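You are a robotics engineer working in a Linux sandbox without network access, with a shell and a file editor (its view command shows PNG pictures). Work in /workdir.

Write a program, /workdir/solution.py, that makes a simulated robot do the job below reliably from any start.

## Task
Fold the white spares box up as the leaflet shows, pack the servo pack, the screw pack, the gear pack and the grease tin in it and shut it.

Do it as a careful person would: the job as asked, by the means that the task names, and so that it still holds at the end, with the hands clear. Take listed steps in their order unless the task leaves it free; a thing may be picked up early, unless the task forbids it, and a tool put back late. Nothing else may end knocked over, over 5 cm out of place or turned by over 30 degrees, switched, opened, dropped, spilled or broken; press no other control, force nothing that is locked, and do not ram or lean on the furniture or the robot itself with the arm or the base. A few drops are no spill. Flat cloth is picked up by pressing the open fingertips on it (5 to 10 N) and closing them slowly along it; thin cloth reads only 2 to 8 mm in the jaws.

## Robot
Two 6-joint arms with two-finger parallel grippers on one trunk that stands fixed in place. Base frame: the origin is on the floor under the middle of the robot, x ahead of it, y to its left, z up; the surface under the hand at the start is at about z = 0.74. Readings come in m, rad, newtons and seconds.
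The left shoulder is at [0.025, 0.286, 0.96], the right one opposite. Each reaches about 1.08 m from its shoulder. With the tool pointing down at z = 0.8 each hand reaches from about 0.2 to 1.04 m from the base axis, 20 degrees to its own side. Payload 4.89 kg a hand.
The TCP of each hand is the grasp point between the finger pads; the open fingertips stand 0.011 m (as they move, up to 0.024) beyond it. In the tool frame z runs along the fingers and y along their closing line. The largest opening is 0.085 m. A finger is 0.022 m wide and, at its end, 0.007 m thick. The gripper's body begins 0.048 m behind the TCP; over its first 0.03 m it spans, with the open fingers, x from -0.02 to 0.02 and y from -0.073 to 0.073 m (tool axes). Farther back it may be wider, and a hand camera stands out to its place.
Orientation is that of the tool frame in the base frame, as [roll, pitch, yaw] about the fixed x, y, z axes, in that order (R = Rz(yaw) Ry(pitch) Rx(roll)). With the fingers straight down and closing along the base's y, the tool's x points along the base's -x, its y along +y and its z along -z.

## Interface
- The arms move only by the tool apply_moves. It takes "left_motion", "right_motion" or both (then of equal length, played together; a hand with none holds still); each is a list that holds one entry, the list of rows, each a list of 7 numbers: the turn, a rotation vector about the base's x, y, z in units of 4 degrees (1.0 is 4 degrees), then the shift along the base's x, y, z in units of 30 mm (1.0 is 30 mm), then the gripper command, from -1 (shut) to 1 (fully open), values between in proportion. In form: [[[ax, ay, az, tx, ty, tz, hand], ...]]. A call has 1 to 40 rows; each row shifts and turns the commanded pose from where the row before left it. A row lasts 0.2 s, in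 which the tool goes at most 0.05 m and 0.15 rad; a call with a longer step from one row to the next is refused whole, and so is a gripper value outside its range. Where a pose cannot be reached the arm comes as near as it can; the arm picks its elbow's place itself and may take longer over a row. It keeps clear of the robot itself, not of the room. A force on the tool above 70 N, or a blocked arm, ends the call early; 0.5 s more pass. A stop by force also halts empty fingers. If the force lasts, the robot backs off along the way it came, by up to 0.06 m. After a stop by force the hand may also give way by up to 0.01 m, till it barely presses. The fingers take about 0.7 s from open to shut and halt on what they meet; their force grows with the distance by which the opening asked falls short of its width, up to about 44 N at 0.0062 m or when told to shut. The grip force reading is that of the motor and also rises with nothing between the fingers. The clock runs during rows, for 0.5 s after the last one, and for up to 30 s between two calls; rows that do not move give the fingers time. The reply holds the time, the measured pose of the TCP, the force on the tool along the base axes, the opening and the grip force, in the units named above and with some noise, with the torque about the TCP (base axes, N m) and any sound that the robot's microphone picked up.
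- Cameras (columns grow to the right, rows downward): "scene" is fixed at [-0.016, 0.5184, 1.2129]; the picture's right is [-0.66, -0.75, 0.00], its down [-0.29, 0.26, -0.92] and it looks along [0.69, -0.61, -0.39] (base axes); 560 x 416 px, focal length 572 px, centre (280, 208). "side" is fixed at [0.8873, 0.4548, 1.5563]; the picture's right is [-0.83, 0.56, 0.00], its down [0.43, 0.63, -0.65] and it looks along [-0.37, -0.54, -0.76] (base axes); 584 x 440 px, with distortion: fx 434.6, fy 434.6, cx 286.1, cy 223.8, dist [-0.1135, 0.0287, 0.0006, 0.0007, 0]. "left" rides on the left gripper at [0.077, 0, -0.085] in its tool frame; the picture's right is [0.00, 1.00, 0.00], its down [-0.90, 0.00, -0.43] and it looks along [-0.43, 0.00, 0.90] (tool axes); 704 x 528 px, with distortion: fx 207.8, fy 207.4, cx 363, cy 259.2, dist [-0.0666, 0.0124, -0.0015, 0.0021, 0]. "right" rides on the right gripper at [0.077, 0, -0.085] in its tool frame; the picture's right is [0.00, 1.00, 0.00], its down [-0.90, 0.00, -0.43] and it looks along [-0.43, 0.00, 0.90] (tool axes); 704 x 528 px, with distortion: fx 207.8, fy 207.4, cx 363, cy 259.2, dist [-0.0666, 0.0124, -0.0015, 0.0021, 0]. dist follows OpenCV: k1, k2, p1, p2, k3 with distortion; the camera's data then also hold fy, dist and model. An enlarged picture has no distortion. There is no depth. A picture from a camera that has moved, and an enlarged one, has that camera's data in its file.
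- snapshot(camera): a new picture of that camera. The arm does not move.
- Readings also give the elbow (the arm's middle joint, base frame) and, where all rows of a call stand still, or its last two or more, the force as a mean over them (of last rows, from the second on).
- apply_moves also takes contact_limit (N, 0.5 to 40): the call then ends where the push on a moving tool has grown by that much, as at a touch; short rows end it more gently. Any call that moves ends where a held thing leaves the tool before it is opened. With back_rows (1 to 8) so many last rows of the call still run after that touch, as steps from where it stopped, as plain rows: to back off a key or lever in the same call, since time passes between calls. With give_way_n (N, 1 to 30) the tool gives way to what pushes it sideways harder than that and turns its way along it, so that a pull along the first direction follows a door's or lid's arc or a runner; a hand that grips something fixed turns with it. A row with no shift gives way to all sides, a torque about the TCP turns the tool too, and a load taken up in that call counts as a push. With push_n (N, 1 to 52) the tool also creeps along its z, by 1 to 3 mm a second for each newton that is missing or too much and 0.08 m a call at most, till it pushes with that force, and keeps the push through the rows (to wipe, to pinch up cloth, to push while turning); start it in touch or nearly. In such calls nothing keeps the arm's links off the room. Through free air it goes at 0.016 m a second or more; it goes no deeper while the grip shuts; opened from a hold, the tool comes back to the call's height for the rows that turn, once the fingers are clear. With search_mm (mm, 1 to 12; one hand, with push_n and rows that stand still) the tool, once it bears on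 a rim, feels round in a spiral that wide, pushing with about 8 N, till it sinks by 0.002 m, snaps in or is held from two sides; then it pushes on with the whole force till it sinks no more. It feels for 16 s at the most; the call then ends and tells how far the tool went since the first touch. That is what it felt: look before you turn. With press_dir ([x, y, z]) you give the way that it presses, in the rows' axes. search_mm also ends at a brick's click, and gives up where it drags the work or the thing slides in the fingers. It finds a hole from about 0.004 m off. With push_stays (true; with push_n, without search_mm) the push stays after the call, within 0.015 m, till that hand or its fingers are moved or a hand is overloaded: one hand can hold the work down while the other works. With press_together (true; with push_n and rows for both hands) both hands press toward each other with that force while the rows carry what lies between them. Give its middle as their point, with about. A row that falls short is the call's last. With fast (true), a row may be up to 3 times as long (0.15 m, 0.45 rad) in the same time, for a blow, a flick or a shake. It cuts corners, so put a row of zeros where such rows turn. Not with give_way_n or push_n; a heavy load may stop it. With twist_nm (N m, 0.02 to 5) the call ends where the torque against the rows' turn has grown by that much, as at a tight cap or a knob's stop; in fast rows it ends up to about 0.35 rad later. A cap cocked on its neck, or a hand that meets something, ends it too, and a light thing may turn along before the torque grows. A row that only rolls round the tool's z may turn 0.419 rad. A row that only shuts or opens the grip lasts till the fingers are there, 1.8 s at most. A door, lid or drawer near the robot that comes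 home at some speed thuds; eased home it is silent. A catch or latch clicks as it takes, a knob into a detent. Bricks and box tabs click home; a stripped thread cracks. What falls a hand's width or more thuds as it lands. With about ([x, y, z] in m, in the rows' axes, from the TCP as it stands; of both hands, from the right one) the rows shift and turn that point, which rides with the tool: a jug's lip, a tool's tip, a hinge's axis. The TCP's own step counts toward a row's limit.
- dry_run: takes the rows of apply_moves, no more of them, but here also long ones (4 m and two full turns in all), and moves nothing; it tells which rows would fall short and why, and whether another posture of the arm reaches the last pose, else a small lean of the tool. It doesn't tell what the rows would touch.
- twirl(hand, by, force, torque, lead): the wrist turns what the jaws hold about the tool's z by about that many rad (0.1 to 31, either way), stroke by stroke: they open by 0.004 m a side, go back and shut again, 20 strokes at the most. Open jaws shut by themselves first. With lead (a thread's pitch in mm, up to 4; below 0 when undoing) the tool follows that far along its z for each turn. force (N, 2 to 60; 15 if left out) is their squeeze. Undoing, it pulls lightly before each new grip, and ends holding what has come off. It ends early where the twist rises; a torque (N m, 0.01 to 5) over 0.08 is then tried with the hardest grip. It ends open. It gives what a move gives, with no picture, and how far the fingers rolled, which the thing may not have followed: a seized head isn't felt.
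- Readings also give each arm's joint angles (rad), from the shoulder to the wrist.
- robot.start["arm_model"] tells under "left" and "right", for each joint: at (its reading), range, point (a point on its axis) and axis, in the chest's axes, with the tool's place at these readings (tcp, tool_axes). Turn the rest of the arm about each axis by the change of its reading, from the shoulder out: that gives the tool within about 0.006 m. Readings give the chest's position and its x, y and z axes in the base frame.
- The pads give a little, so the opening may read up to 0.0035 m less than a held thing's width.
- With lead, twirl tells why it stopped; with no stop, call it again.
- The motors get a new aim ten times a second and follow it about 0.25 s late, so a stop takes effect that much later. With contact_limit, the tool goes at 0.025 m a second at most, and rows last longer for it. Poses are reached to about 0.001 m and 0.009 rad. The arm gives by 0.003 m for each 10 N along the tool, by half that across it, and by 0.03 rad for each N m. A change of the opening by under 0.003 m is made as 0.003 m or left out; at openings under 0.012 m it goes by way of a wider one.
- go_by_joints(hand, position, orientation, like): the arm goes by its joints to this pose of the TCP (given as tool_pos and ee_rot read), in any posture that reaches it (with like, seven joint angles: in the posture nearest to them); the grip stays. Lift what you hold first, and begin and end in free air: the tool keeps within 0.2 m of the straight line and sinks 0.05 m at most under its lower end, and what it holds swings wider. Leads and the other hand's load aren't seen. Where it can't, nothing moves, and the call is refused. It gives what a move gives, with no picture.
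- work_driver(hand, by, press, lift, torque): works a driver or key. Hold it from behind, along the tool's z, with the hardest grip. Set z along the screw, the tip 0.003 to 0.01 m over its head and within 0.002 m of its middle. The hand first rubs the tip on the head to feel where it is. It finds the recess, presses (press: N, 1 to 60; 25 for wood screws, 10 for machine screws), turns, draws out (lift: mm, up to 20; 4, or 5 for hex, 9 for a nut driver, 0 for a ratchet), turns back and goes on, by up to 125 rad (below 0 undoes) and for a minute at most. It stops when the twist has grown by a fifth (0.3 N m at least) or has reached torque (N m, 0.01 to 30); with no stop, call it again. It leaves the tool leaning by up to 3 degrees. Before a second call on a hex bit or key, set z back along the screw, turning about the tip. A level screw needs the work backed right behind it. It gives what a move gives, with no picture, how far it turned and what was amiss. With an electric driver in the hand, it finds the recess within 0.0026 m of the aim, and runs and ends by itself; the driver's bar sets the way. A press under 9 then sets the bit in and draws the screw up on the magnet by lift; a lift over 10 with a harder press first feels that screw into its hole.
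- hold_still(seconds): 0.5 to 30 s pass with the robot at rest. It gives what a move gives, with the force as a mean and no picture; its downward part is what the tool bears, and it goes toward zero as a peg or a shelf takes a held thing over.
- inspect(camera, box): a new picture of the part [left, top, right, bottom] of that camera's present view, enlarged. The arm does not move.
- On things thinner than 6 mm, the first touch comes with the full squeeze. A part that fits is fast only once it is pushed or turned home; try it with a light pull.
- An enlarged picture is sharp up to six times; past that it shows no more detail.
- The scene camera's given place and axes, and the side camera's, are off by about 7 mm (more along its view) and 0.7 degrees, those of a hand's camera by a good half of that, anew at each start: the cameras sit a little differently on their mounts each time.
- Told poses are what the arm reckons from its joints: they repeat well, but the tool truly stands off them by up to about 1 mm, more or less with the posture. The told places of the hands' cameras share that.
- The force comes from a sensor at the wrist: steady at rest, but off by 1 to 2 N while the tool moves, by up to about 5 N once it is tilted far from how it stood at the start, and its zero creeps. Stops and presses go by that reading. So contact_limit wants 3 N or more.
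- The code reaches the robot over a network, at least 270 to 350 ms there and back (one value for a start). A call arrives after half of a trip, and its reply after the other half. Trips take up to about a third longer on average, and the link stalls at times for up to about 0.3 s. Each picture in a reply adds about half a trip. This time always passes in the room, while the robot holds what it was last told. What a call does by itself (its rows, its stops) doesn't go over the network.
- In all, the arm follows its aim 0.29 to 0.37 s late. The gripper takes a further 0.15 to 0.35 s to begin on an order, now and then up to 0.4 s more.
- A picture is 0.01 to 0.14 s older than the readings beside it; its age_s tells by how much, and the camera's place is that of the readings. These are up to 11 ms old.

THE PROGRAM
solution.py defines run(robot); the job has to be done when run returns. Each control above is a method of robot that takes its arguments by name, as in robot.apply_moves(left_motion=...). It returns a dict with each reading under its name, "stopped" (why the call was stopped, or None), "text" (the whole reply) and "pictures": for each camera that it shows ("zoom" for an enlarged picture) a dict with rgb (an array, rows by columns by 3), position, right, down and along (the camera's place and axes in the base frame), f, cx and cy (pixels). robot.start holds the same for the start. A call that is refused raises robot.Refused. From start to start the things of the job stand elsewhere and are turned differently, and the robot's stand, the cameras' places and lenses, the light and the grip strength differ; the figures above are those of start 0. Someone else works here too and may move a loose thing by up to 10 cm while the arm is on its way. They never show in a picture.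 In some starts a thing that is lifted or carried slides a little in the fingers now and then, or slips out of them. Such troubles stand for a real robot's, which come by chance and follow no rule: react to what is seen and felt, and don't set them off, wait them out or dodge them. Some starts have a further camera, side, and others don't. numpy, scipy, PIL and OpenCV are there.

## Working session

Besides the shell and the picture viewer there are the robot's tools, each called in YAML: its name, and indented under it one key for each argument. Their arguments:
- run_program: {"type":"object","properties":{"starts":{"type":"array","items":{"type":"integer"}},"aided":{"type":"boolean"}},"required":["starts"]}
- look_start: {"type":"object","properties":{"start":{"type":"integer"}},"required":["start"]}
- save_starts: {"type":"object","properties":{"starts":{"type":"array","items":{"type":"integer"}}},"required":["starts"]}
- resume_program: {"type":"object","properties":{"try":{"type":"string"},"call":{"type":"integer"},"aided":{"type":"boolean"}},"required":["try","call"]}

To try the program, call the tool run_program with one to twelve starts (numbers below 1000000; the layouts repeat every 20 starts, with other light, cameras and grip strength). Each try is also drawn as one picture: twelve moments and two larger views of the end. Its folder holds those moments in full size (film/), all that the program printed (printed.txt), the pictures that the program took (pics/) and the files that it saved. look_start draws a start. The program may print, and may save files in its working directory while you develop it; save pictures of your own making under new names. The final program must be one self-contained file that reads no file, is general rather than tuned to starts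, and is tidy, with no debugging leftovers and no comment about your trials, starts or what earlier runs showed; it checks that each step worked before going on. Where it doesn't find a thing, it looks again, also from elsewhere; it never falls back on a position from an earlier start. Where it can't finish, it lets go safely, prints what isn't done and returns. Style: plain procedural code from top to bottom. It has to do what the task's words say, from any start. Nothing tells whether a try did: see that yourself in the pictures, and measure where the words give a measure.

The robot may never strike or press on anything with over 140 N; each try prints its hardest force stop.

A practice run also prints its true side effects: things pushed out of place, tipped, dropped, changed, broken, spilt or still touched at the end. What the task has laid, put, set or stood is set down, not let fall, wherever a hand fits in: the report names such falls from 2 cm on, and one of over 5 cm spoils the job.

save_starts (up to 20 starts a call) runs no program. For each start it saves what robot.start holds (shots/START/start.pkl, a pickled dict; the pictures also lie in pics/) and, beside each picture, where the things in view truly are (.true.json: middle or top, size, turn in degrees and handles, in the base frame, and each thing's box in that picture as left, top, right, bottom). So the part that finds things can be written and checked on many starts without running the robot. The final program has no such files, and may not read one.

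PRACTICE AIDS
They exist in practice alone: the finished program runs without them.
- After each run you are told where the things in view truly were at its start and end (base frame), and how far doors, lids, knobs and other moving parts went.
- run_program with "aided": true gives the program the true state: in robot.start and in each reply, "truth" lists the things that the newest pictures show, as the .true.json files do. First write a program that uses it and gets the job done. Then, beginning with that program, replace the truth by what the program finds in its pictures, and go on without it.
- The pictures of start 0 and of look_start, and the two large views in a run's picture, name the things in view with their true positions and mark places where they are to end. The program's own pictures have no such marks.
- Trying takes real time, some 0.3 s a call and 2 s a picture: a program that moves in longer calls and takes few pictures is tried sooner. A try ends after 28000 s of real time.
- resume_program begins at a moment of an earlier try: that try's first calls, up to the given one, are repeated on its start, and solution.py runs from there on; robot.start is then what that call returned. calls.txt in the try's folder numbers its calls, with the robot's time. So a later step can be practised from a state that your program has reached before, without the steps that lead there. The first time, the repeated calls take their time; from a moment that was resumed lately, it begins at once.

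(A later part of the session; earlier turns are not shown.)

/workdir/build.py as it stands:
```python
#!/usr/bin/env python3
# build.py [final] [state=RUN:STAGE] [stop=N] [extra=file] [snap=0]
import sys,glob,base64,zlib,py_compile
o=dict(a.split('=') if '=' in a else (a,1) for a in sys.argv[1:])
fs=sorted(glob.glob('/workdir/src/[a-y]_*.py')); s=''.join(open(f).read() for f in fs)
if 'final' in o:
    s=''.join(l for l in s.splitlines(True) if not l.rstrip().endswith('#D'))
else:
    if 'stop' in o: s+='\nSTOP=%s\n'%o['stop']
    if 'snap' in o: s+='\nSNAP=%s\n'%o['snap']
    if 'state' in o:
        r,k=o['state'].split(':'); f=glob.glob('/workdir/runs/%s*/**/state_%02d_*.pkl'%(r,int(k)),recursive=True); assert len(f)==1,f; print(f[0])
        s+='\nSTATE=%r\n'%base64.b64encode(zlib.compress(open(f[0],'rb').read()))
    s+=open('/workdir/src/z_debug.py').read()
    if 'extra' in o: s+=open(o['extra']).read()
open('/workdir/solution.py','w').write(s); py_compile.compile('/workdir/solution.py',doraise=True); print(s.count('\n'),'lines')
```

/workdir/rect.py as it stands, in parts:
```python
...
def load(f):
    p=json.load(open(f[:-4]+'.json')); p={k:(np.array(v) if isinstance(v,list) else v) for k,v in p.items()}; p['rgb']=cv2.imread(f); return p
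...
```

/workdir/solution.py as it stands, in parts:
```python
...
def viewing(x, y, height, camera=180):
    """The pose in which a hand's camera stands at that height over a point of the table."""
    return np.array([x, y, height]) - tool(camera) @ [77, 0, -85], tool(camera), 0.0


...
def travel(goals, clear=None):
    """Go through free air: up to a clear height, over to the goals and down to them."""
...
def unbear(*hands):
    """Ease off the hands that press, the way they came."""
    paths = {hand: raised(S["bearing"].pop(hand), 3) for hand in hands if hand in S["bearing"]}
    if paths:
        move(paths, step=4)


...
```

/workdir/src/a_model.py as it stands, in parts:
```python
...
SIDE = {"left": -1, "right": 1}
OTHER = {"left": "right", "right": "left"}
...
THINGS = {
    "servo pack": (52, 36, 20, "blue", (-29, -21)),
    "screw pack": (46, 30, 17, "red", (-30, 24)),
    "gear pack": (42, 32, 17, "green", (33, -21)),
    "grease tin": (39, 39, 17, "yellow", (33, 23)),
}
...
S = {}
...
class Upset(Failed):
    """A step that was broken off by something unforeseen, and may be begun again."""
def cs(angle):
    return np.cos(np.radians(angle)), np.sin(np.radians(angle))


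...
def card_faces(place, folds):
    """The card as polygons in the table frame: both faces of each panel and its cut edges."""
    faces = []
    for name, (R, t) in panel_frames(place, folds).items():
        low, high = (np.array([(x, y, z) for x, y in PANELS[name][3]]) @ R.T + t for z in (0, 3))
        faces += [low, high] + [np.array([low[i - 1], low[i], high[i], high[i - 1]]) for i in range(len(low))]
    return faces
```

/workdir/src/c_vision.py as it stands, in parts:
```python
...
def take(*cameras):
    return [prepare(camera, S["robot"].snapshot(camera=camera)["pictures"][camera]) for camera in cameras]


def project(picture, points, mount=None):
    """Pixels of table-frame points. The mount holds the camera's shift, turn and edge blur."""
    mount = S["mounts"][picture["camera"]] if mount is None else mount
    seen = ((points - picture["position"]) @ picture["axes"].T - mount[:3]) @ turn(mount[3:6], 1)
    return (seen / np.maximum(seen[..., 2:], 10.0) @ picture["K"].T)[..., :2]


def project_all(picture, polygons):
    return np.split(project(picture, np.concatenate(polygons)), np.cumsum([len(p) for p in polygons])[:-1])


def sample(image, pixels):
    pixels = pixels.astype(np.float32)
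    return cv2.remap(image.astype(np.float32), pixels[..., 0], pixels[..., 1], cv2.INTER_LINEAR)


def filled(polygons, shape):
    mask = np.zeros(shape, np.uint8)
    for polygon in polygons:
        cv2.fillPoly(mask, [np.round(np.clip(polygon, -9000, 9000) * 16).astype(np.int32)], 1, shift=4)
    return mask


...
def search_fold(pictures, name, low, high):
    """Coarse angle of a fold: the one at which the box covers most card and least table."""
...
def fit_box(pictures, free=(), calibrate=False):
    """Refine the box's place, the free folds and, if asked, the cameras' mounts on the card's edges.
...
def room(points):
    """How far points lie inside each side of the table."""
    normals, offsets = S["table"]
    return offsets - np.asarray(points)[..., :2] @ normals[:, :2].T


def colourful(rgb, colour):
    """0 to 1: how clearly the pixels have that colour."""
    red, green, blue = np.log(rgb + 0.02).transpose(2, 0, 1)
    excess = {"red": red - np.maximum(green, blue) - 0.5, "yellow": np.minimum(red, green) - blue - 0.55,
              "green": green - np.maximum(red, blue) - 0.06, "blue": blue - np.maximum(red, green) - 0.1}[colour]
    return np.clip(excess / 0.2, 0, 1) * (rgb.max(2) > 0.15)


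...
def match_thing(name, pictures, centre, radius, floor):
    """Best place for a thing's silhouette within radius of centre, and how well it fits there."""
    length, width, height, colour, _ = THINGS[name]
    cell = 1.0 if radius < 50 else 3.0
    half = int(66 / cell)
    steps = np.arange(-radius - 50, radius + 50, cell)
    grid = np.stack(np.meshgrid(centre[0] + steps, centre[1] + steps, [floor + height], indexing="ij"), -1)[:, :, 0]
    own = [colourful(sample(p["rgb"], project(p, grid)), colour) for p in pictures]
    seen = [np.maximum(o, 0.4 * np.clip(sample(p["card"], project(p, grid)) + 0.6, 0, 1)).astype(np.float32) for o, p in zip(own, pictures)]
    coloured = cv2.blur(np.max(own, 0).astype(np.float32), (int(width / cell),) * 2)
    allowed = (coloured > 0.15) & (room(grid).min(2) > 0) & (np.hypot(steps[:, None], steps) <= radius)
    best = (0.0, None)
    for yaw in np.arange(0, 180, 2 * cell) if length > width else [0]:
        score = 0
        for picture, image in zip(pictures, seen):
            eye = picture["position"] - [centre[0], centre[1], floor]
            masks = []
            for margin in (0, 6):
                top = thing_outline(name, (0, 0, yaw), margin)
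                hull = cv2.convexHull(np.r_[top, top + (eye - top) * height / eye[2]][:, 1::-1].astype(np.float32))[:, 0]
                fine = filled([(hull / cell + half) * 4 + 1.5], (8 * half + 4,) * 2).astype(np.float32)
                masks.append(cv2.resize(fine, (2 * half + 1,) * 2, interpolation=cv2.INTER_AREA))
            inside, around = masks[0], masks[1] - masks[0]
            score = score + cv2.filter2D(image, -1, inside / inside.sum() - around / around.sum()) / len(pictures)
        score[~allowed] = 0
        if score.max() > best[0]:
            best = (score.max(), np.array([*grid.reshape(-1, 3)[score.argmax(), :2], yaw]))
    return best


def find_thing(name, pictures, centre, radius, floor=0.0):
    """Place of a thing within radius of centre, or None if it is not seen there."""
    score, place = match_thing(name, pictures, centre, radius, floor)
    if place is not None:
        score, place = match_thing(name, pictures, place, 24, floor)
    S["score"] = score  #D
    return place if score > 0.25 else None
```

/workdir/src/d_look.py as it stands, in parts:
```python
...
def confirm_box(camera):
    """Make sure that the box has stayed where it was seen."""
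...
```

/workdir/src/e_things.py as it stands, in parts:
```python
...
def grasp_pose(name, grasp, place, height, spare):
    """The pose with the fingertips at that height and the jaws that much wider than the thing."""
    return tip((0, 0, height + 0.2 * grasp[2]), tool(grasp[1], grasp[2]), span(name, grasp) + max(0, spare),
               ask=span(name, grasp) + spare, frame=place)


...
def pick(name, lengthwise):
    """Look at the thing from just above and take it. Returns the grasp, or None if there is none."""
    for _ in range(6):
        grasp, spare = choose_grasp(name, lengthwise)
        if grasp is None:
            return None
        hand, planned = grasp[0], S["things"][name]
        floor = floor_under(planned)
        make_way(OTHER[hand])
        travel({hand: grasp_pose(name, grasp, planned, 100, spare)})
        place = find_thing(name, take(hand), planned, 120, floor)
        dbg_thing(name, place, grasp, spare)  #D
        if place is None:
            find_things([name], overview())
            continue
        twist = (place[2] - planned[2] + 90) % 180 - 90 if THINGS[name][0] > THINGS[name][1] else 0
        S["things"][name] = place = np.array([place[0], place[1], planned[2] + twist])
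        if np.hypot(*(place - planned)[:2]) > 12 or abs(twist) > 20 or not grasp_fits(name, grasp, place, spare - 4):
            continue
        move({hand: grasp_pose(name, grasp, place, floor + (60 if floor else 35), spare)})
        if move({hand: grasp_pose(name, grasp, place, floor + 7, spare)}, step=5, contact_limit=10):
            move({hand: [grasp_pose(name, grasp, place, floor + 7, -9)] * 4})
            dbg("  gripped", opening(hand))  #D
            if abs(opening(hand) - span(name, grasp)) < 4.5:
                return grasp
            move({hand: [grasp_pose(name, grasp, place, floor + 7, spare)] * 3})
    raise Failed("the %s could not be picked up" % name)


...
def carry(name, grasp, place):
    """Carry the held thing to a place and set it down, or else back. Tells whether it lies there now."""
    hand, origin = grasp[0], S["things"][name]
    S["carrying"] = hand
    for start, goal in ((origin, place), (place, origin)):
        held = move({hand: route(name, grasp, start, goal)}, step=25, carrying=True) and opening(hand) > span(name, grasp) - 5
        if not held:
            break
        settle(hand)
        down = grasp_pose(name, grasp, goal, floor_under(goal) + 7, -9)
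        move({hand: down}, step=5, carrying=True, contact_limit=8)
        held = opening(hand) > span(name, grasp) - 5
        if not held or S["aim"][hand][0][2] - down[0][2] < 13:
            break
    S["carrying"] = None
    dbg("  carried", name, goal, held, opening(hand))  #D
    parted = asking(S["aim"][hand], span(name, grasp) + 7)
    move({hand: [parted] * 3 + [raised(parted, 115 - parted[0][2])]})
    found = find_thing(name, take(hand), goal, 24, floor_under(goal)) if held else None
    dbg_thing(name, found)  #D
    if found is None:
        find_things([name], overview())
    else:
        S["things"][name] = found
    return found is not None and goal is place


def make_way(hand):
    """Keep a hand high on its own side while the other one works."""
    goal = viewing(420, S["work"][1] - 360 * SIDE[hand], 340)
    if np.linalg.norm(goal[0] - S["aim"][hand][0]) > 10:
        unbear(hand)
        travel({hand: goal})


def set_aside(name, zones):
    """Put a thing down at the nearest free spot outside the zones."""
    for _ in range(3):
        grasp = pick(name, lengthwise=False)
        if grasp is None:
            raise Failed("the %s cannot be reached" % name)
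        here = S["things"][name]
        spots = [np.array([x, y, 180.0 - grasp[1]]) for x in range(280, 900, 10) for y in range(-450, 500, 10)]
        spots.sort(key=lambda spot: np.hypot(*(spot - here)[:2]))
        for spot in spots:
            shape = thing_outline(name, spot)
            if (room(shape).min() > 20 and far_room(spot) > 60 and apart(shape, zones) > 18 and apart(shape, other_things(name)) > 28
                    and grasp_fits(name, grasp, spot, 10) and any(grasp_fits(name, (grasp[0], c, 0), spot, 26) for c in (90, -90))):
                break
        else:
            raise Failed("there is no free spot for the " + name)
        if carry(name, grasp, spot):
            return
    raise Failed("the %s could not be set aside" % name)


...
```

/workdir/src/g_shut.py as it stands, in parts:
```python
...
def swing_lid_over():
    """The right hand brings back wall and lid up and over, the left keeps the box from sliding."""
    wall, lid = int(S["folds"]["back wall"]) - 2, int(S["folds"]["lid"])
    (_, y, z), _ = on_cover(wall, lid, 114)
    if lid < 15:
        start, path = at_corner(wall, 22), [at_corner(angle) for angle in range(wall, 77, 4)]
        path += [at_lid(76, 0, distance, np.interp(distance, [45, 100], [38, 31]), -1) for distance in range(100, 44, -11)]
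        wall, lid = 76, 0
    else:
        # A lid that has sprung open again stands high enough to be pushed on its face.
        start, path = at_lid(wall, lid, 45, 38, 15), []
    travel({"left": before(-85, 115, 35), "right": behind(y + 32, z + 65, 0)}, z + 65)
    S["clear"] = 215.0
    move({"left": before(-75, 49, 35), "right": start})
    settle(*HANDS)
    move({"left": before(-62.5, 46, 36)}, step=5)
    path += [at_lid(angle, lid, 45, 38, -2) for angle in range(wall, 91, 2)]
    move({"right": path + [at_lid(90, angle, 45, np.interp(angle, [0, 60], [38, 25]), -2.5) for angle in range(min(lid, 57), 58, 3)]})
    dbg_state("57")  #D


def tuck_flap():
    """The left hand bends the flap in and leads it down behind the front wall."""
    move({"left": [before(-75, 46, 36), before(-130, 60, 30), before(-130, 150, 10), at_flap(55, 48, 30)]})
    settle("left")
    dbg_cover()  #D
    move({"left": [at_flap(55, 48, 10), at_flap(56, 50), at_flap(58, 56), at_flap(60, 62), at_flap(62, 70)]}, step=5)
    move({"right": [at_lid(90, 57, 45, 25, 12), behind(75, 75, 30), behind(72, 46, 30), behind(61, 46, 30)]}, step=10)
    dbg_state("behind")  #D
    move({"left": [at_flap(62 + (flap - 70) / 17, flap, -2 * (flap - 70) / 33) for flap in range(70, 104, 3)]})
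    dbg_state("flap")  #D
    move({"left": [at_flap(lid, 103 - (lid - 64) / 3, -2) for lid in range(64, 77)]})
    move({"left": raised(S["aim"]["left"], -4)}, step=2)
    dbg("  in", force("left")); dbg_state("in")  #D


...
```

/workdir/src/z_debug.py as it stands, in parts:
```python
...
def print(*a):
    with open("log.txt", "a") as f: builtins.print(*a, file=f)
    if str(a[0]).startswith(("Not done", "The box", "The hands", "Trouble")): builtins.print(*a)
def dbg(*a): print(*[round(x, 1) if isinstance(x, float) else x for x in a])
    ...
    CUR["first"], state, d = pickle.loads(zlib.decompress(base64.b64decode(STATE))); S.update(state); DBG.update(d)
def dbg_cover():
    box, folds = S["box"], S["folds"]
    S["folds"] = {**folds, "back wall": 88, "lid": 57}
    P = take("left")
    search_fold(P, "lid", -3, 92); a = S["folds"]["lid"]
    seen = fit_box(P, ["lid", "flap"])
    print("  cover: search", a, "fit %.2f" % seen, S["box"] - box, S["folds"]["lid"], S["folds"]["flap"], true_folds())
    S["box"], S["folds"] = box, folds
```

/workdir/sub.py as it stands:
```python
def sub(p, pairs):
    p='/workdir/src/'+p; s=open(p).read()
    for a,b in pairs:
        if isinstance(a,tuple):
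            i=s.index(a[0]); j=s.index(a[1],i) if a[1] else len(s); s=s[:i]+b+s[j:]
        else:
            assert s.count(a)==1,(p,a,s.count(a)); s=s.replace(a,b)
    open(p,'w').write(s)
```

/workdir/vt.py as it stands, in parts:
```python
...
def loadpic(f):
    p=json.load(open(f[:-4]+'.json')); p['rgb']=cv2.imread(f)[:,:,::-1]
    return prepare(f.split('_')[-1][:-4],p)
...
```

View /workdir/m.png

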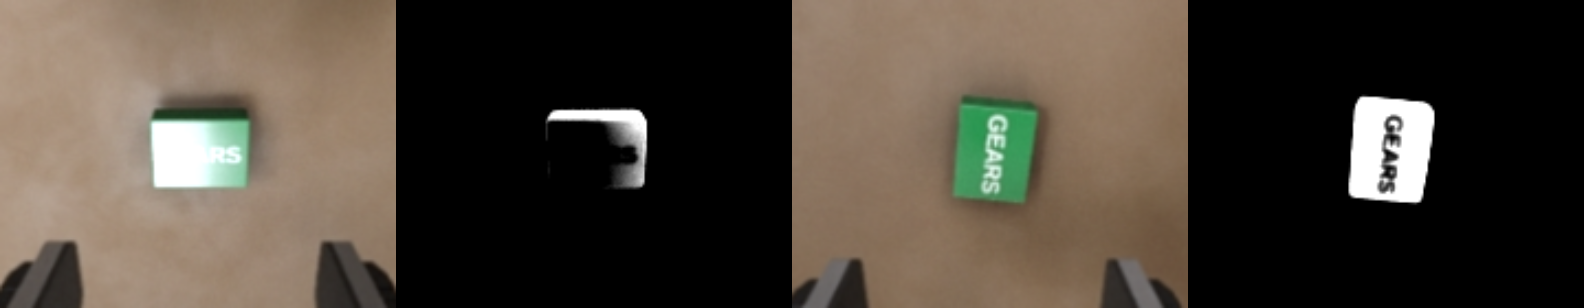

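```bash
cd /workdir; python - <<'E'
from sub import sub
sub('c_vision.py',[(('''    own = [colourful(''','''    best = (0.0, None)
    for yaw in np.arange(0, 180'''),'''    seen, coloured = [], 0
    for picture in pictures:
        pixels = project(picture, grid)
        own, card = colourful(sample(picture["rgb"], pixels), colour), sample(picture["card"], pixels)
        # Print and glare look white: away from the box, white counts as part of the thing.
        box = cv2.dilate(filled(project_all(picture, card_faces(S["box"], S["folds"])), picture["card"].shape), np.ones((9, 9)))
        seen.append(np.max([own, 0.4 * np.clip(card + 0.6, 0, 1), 0.85 * card * (1 - sample(box, pixels))], 0).astype(np.float32))
        coloured = np.maximum(coloured, own)
    coloured = cv2.blur(coloured.astype(np.float32), (int((width + 16) / cell),) * 2)
    allowed = (coloured > 0.08) & (room(grid).min(2) > 0) & (np.hypot(steps[:, None], steps) <= radius)
'''),
('''        score[~allowed] = 0
''','''        score[~allowed] = 0
        if len(centre) > 2 and length > width:
            score *= 1 - 0.15 * cs(yaw - centre[2])[1] ** 2
'''),
('''    """Best place for a thing's silhouette within radius of centre, and how well it fits there."""''',
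'''    """Best place for a thing's silhouette within radius of centre, and how well it fits there.

    If the centre has a turn, that turn is preferred a little."""''')])
sub('e_things.py',[(('def make_way(hand):','def set_aside'),'''def make_way(hand, *places):
    """Keep a hand high on its own side while the other one works at the box or at these places."""
    s = -SIDE[hand]
    goal = viewing(420, s * (360 + max(s * place[1] for place in (S["work"], *places))), 340)
    if np.linalg.norm(goal[0] - S["aim"][hand][0]) > 40:
        unbear(hand)
        travel({hand: goal})


'''),
('''        make_way(OTHER[hand])
        travel({hand: grasp_pose(name, grasp, planned''','''        make_way(OTHER[hand], planned)
        travel({hand: grasp_pose(name, grasp, planned'''),
('''    S["carrying"] = hand
''','''    S["carrying"] = hand
    make_way(OTHER[hand], origin, place)
''')])
sub('g_shut.py',[('''    dbg_cover()  #D
''','''    if not lid_seen_at(59):
        raise Upset("the lid has not come over")
'''),
('''def tuck_flap():''','''def lid_seen_at(angle):
    """Whether the left hand's camera sees the lid near that angle, the back wall being upright."""
    box, folds = S["box"], S["folds"]
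    S["folds"] = {**folds, "back wall": 88, "lid": angle}
    pictures = take("left")
    search_fold(pictures, "lid", 0, 90)
    seen, lid = fit_box(pictures, ["lid", "flap"]), S["folds"]["lid"]
    dbg("  cover %.2f" % seen, S["box"] - box, lid)  #D
    S["box"], S["folds"] = box, folds
    return seen > 0.3 and abs(lid - angle) < 14


def tuck_flap():'''),
('''    S["clear"] = 215.0
''','''    S["clear"] = 215.0
    confirm_box("left")
''')])
s=open('src/z_debug.py').read(); open('src/z_debug.py','w').write(s[:s.index('def dbg_cover')])
E
cat > t4.py <<'E'
exec(open('vt.py').read())
k,st,_=pickle.load(open(glob.glob('runs/059_start24/state_15*')[0],'rb')); S.update(st)
for f in sorted(glob.glob('runs/059_start24/pics/*_left.png'))[-2:]:
    for yaw in (0,90):
        print(find_thing('gear pack',[loadpic(f)],(559,271,yaw),120),S['score'])
# look_again before closing
for n in (20,23,27,32,37,56):
    d='runs/059_start%d/'%n
    f=glob.glob(d+'state_17*')[0]; k,st,_=pickle.load(open(f,'rb')); S.update(st); c=int(f[-7:-4])
    fs=[f for f in sorted(glob.glob(d+'pics/*_right.png')) if abs(json.load(open(f[:-4]+'.json'))['position'][2]-1.016)<.005]
    f=fs[-2]; i=int(f.split('/')[-1][:3]); P=[loadpic(d+'pics/%03d_left.png'%(i-1)),loadpic(f)]
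    was=S['folds']['back wall'],S['folds']['lid']; S['folds'].update({'back wall':50,'lid':25}); b=S['box']
    fit_box(P); search_fold(P,'back wall',20,90); search_fold(P,'lid',0,90); s=(S['folds']['back wall'],S['folds']['lid'])
    print(n,np.array(was),np.array(s),round(fit_box(P,['back wall','lid']),2),round(S['folds']['back wall']),round(S['folds']['lid']),S['box']-b)
E
python t4.py
```

```text
[560. 270.   2.] 0.6002657
[560. 270.   2.] 0.6002657
[560. 271.   2.] 0.89926237
[560. 271.   2.] 0.89926237
20 [32.18  8.43] [20. 25.] 0.67 32 8 [-0.02  0.    0.  ]
23 [31.68  8.28] [20. 25.] 0.64 31 9 [-0.02  0.01  0.  ]
27 [34.01  7.25] [25. 20.] 0.55 34 7 [-0.05 -0.04  0.03]
32 [32.71  5.15] [20. 25.] 0.59 32 6 [-0.01  0.01 -0.01]
37 [31.5   7.62] [20. 25.] 0.67 32 7 [ 0.02 -0.01  0.01]
56 [33.27  6.52] [20. 25.] 0.66 33 7 [-0.02 -0.    0.  ]
```

```bash
cd /workdir; cat > t5.py <<'E'
exec(open('vt.py').read())
for d in sorted(glob.glob('runs/051*')+glob.glob('runs/059*')+glob.glob('runs/045*')):
    k,st,_=pickle.load(open(glob.glob(d+'/state_00*')[0],'rb')); S.update(st)
    fs=[f for f in sorted(glob.glob(d+'/pics/*.png')) if '/000_' not in f][:3]; P=[loadpic(f) for f in fs]; r=[]
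    for n in THINGS:
        p=find_thing(n,P,(650,50),500); o=st['things'][n]
        r.append('%.2f %s'%(S['score'],'None' if p is None else '%d/%d'%(np.hypot(*(p-o)[:2]),abs((p[2]-o[2]+90)%180-90))))
    print(d[5:],*r,sep=' | ')
E
python t5.py
```

```text
045_start10 | 0.68 1/0 | 0.42 0/0 | 0.82 0/0 | 0.66 0/0
045_start13 | 0.63 0/4 | 0.50 0/0 | 0.66 0/0 | 0.81 0/0
045_start14 | 0.66 0/0 | 0.48 0/0 | 0.87 0/0 | 0.77 0/0
045_start15 | 0.74 1/0 | 0.48 0/0 | 0.87 0/0 | 0.69 0/0
045_start16 | 0.69 0/2 | 0.55 0/0 | 0.81 0/0 | 0.78 0/0
045_start5 | 0.69 1/0 | 0.66 0/0 | 0.84 0/2 | 0.55 1/0
045_start8 | 0.68 2/0 | 0.57 0/0 | 0.86 0/0 | 0.83 0/0
045_start9 | 0.67 1/2 | 0.57 0/0 | 0.82 0/0 | 0.56 0/0
051_start11 | 0.64 1/2 | 0.46 1/2 | 0.55 1/0 | 0.76 0/0
051_start14 | 0.66 0/0 | 0.48 0/0 | 0.86 0/0 | 0.77 0/0
051_start16 | 0.68 0/0 | 0.55 0/0 | 0.82 0/0 | 0.79 0/0
051_start18 | 0.51 2/68 | 0.58 0/0 | 0.84 0/0 | 0.52 0/0
051_start19 | 0.73 1/2 | 0.75 0/0 | 0.85 0/0 | 0.77 0/0
051_start2 | 0.69 0/0 | 0.53 0/0 | 0.83 0/0 | 0.67 0/0
051_start6 | 0.74 1/0 | 0.50 0/0 | 0.83 0/0 | 0.76 0/0
051_start8 | 0.68 2/0 | 0.57 0/0 | 0.86 0/0 | 0.83 0/0
059_start20 | 0.68 1/0 | 0.56 0/0 | 0.86 0/0 | 0.54 0/0
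059_start21 | 0.62 1/2 | 0.67 0/0 | 0.83 0/0 | 0.80 0/0
059_start23 | 0.64 1/2 | 0.50 0/2 | 0.85 0/0 | 0.75 0/0
059_start24 | 0.62 1/8 | 0.73 0/0 | 0.84 0/2 | 0.49 1/0
059_start27 | 0.73 1/0 | 0.56 0/2 | 0.82 0/0 | 0.81 0/0
059_start32 | 0.75 0/0 | 0.42 0/0 | 0.86 0/0 | 0.74 0/0
059_start37 | 0.66 2/2 | 0.66 0/0 | 0.85 0/0 | 0.79 0/0
059_start56 | 0.57 2/6 | 0.65 0/0 | 0.82 0/0 | 0.79 0/0
```

```bash
cd /workdir; ./build.py snap=0
```

```text
1678 lines
```

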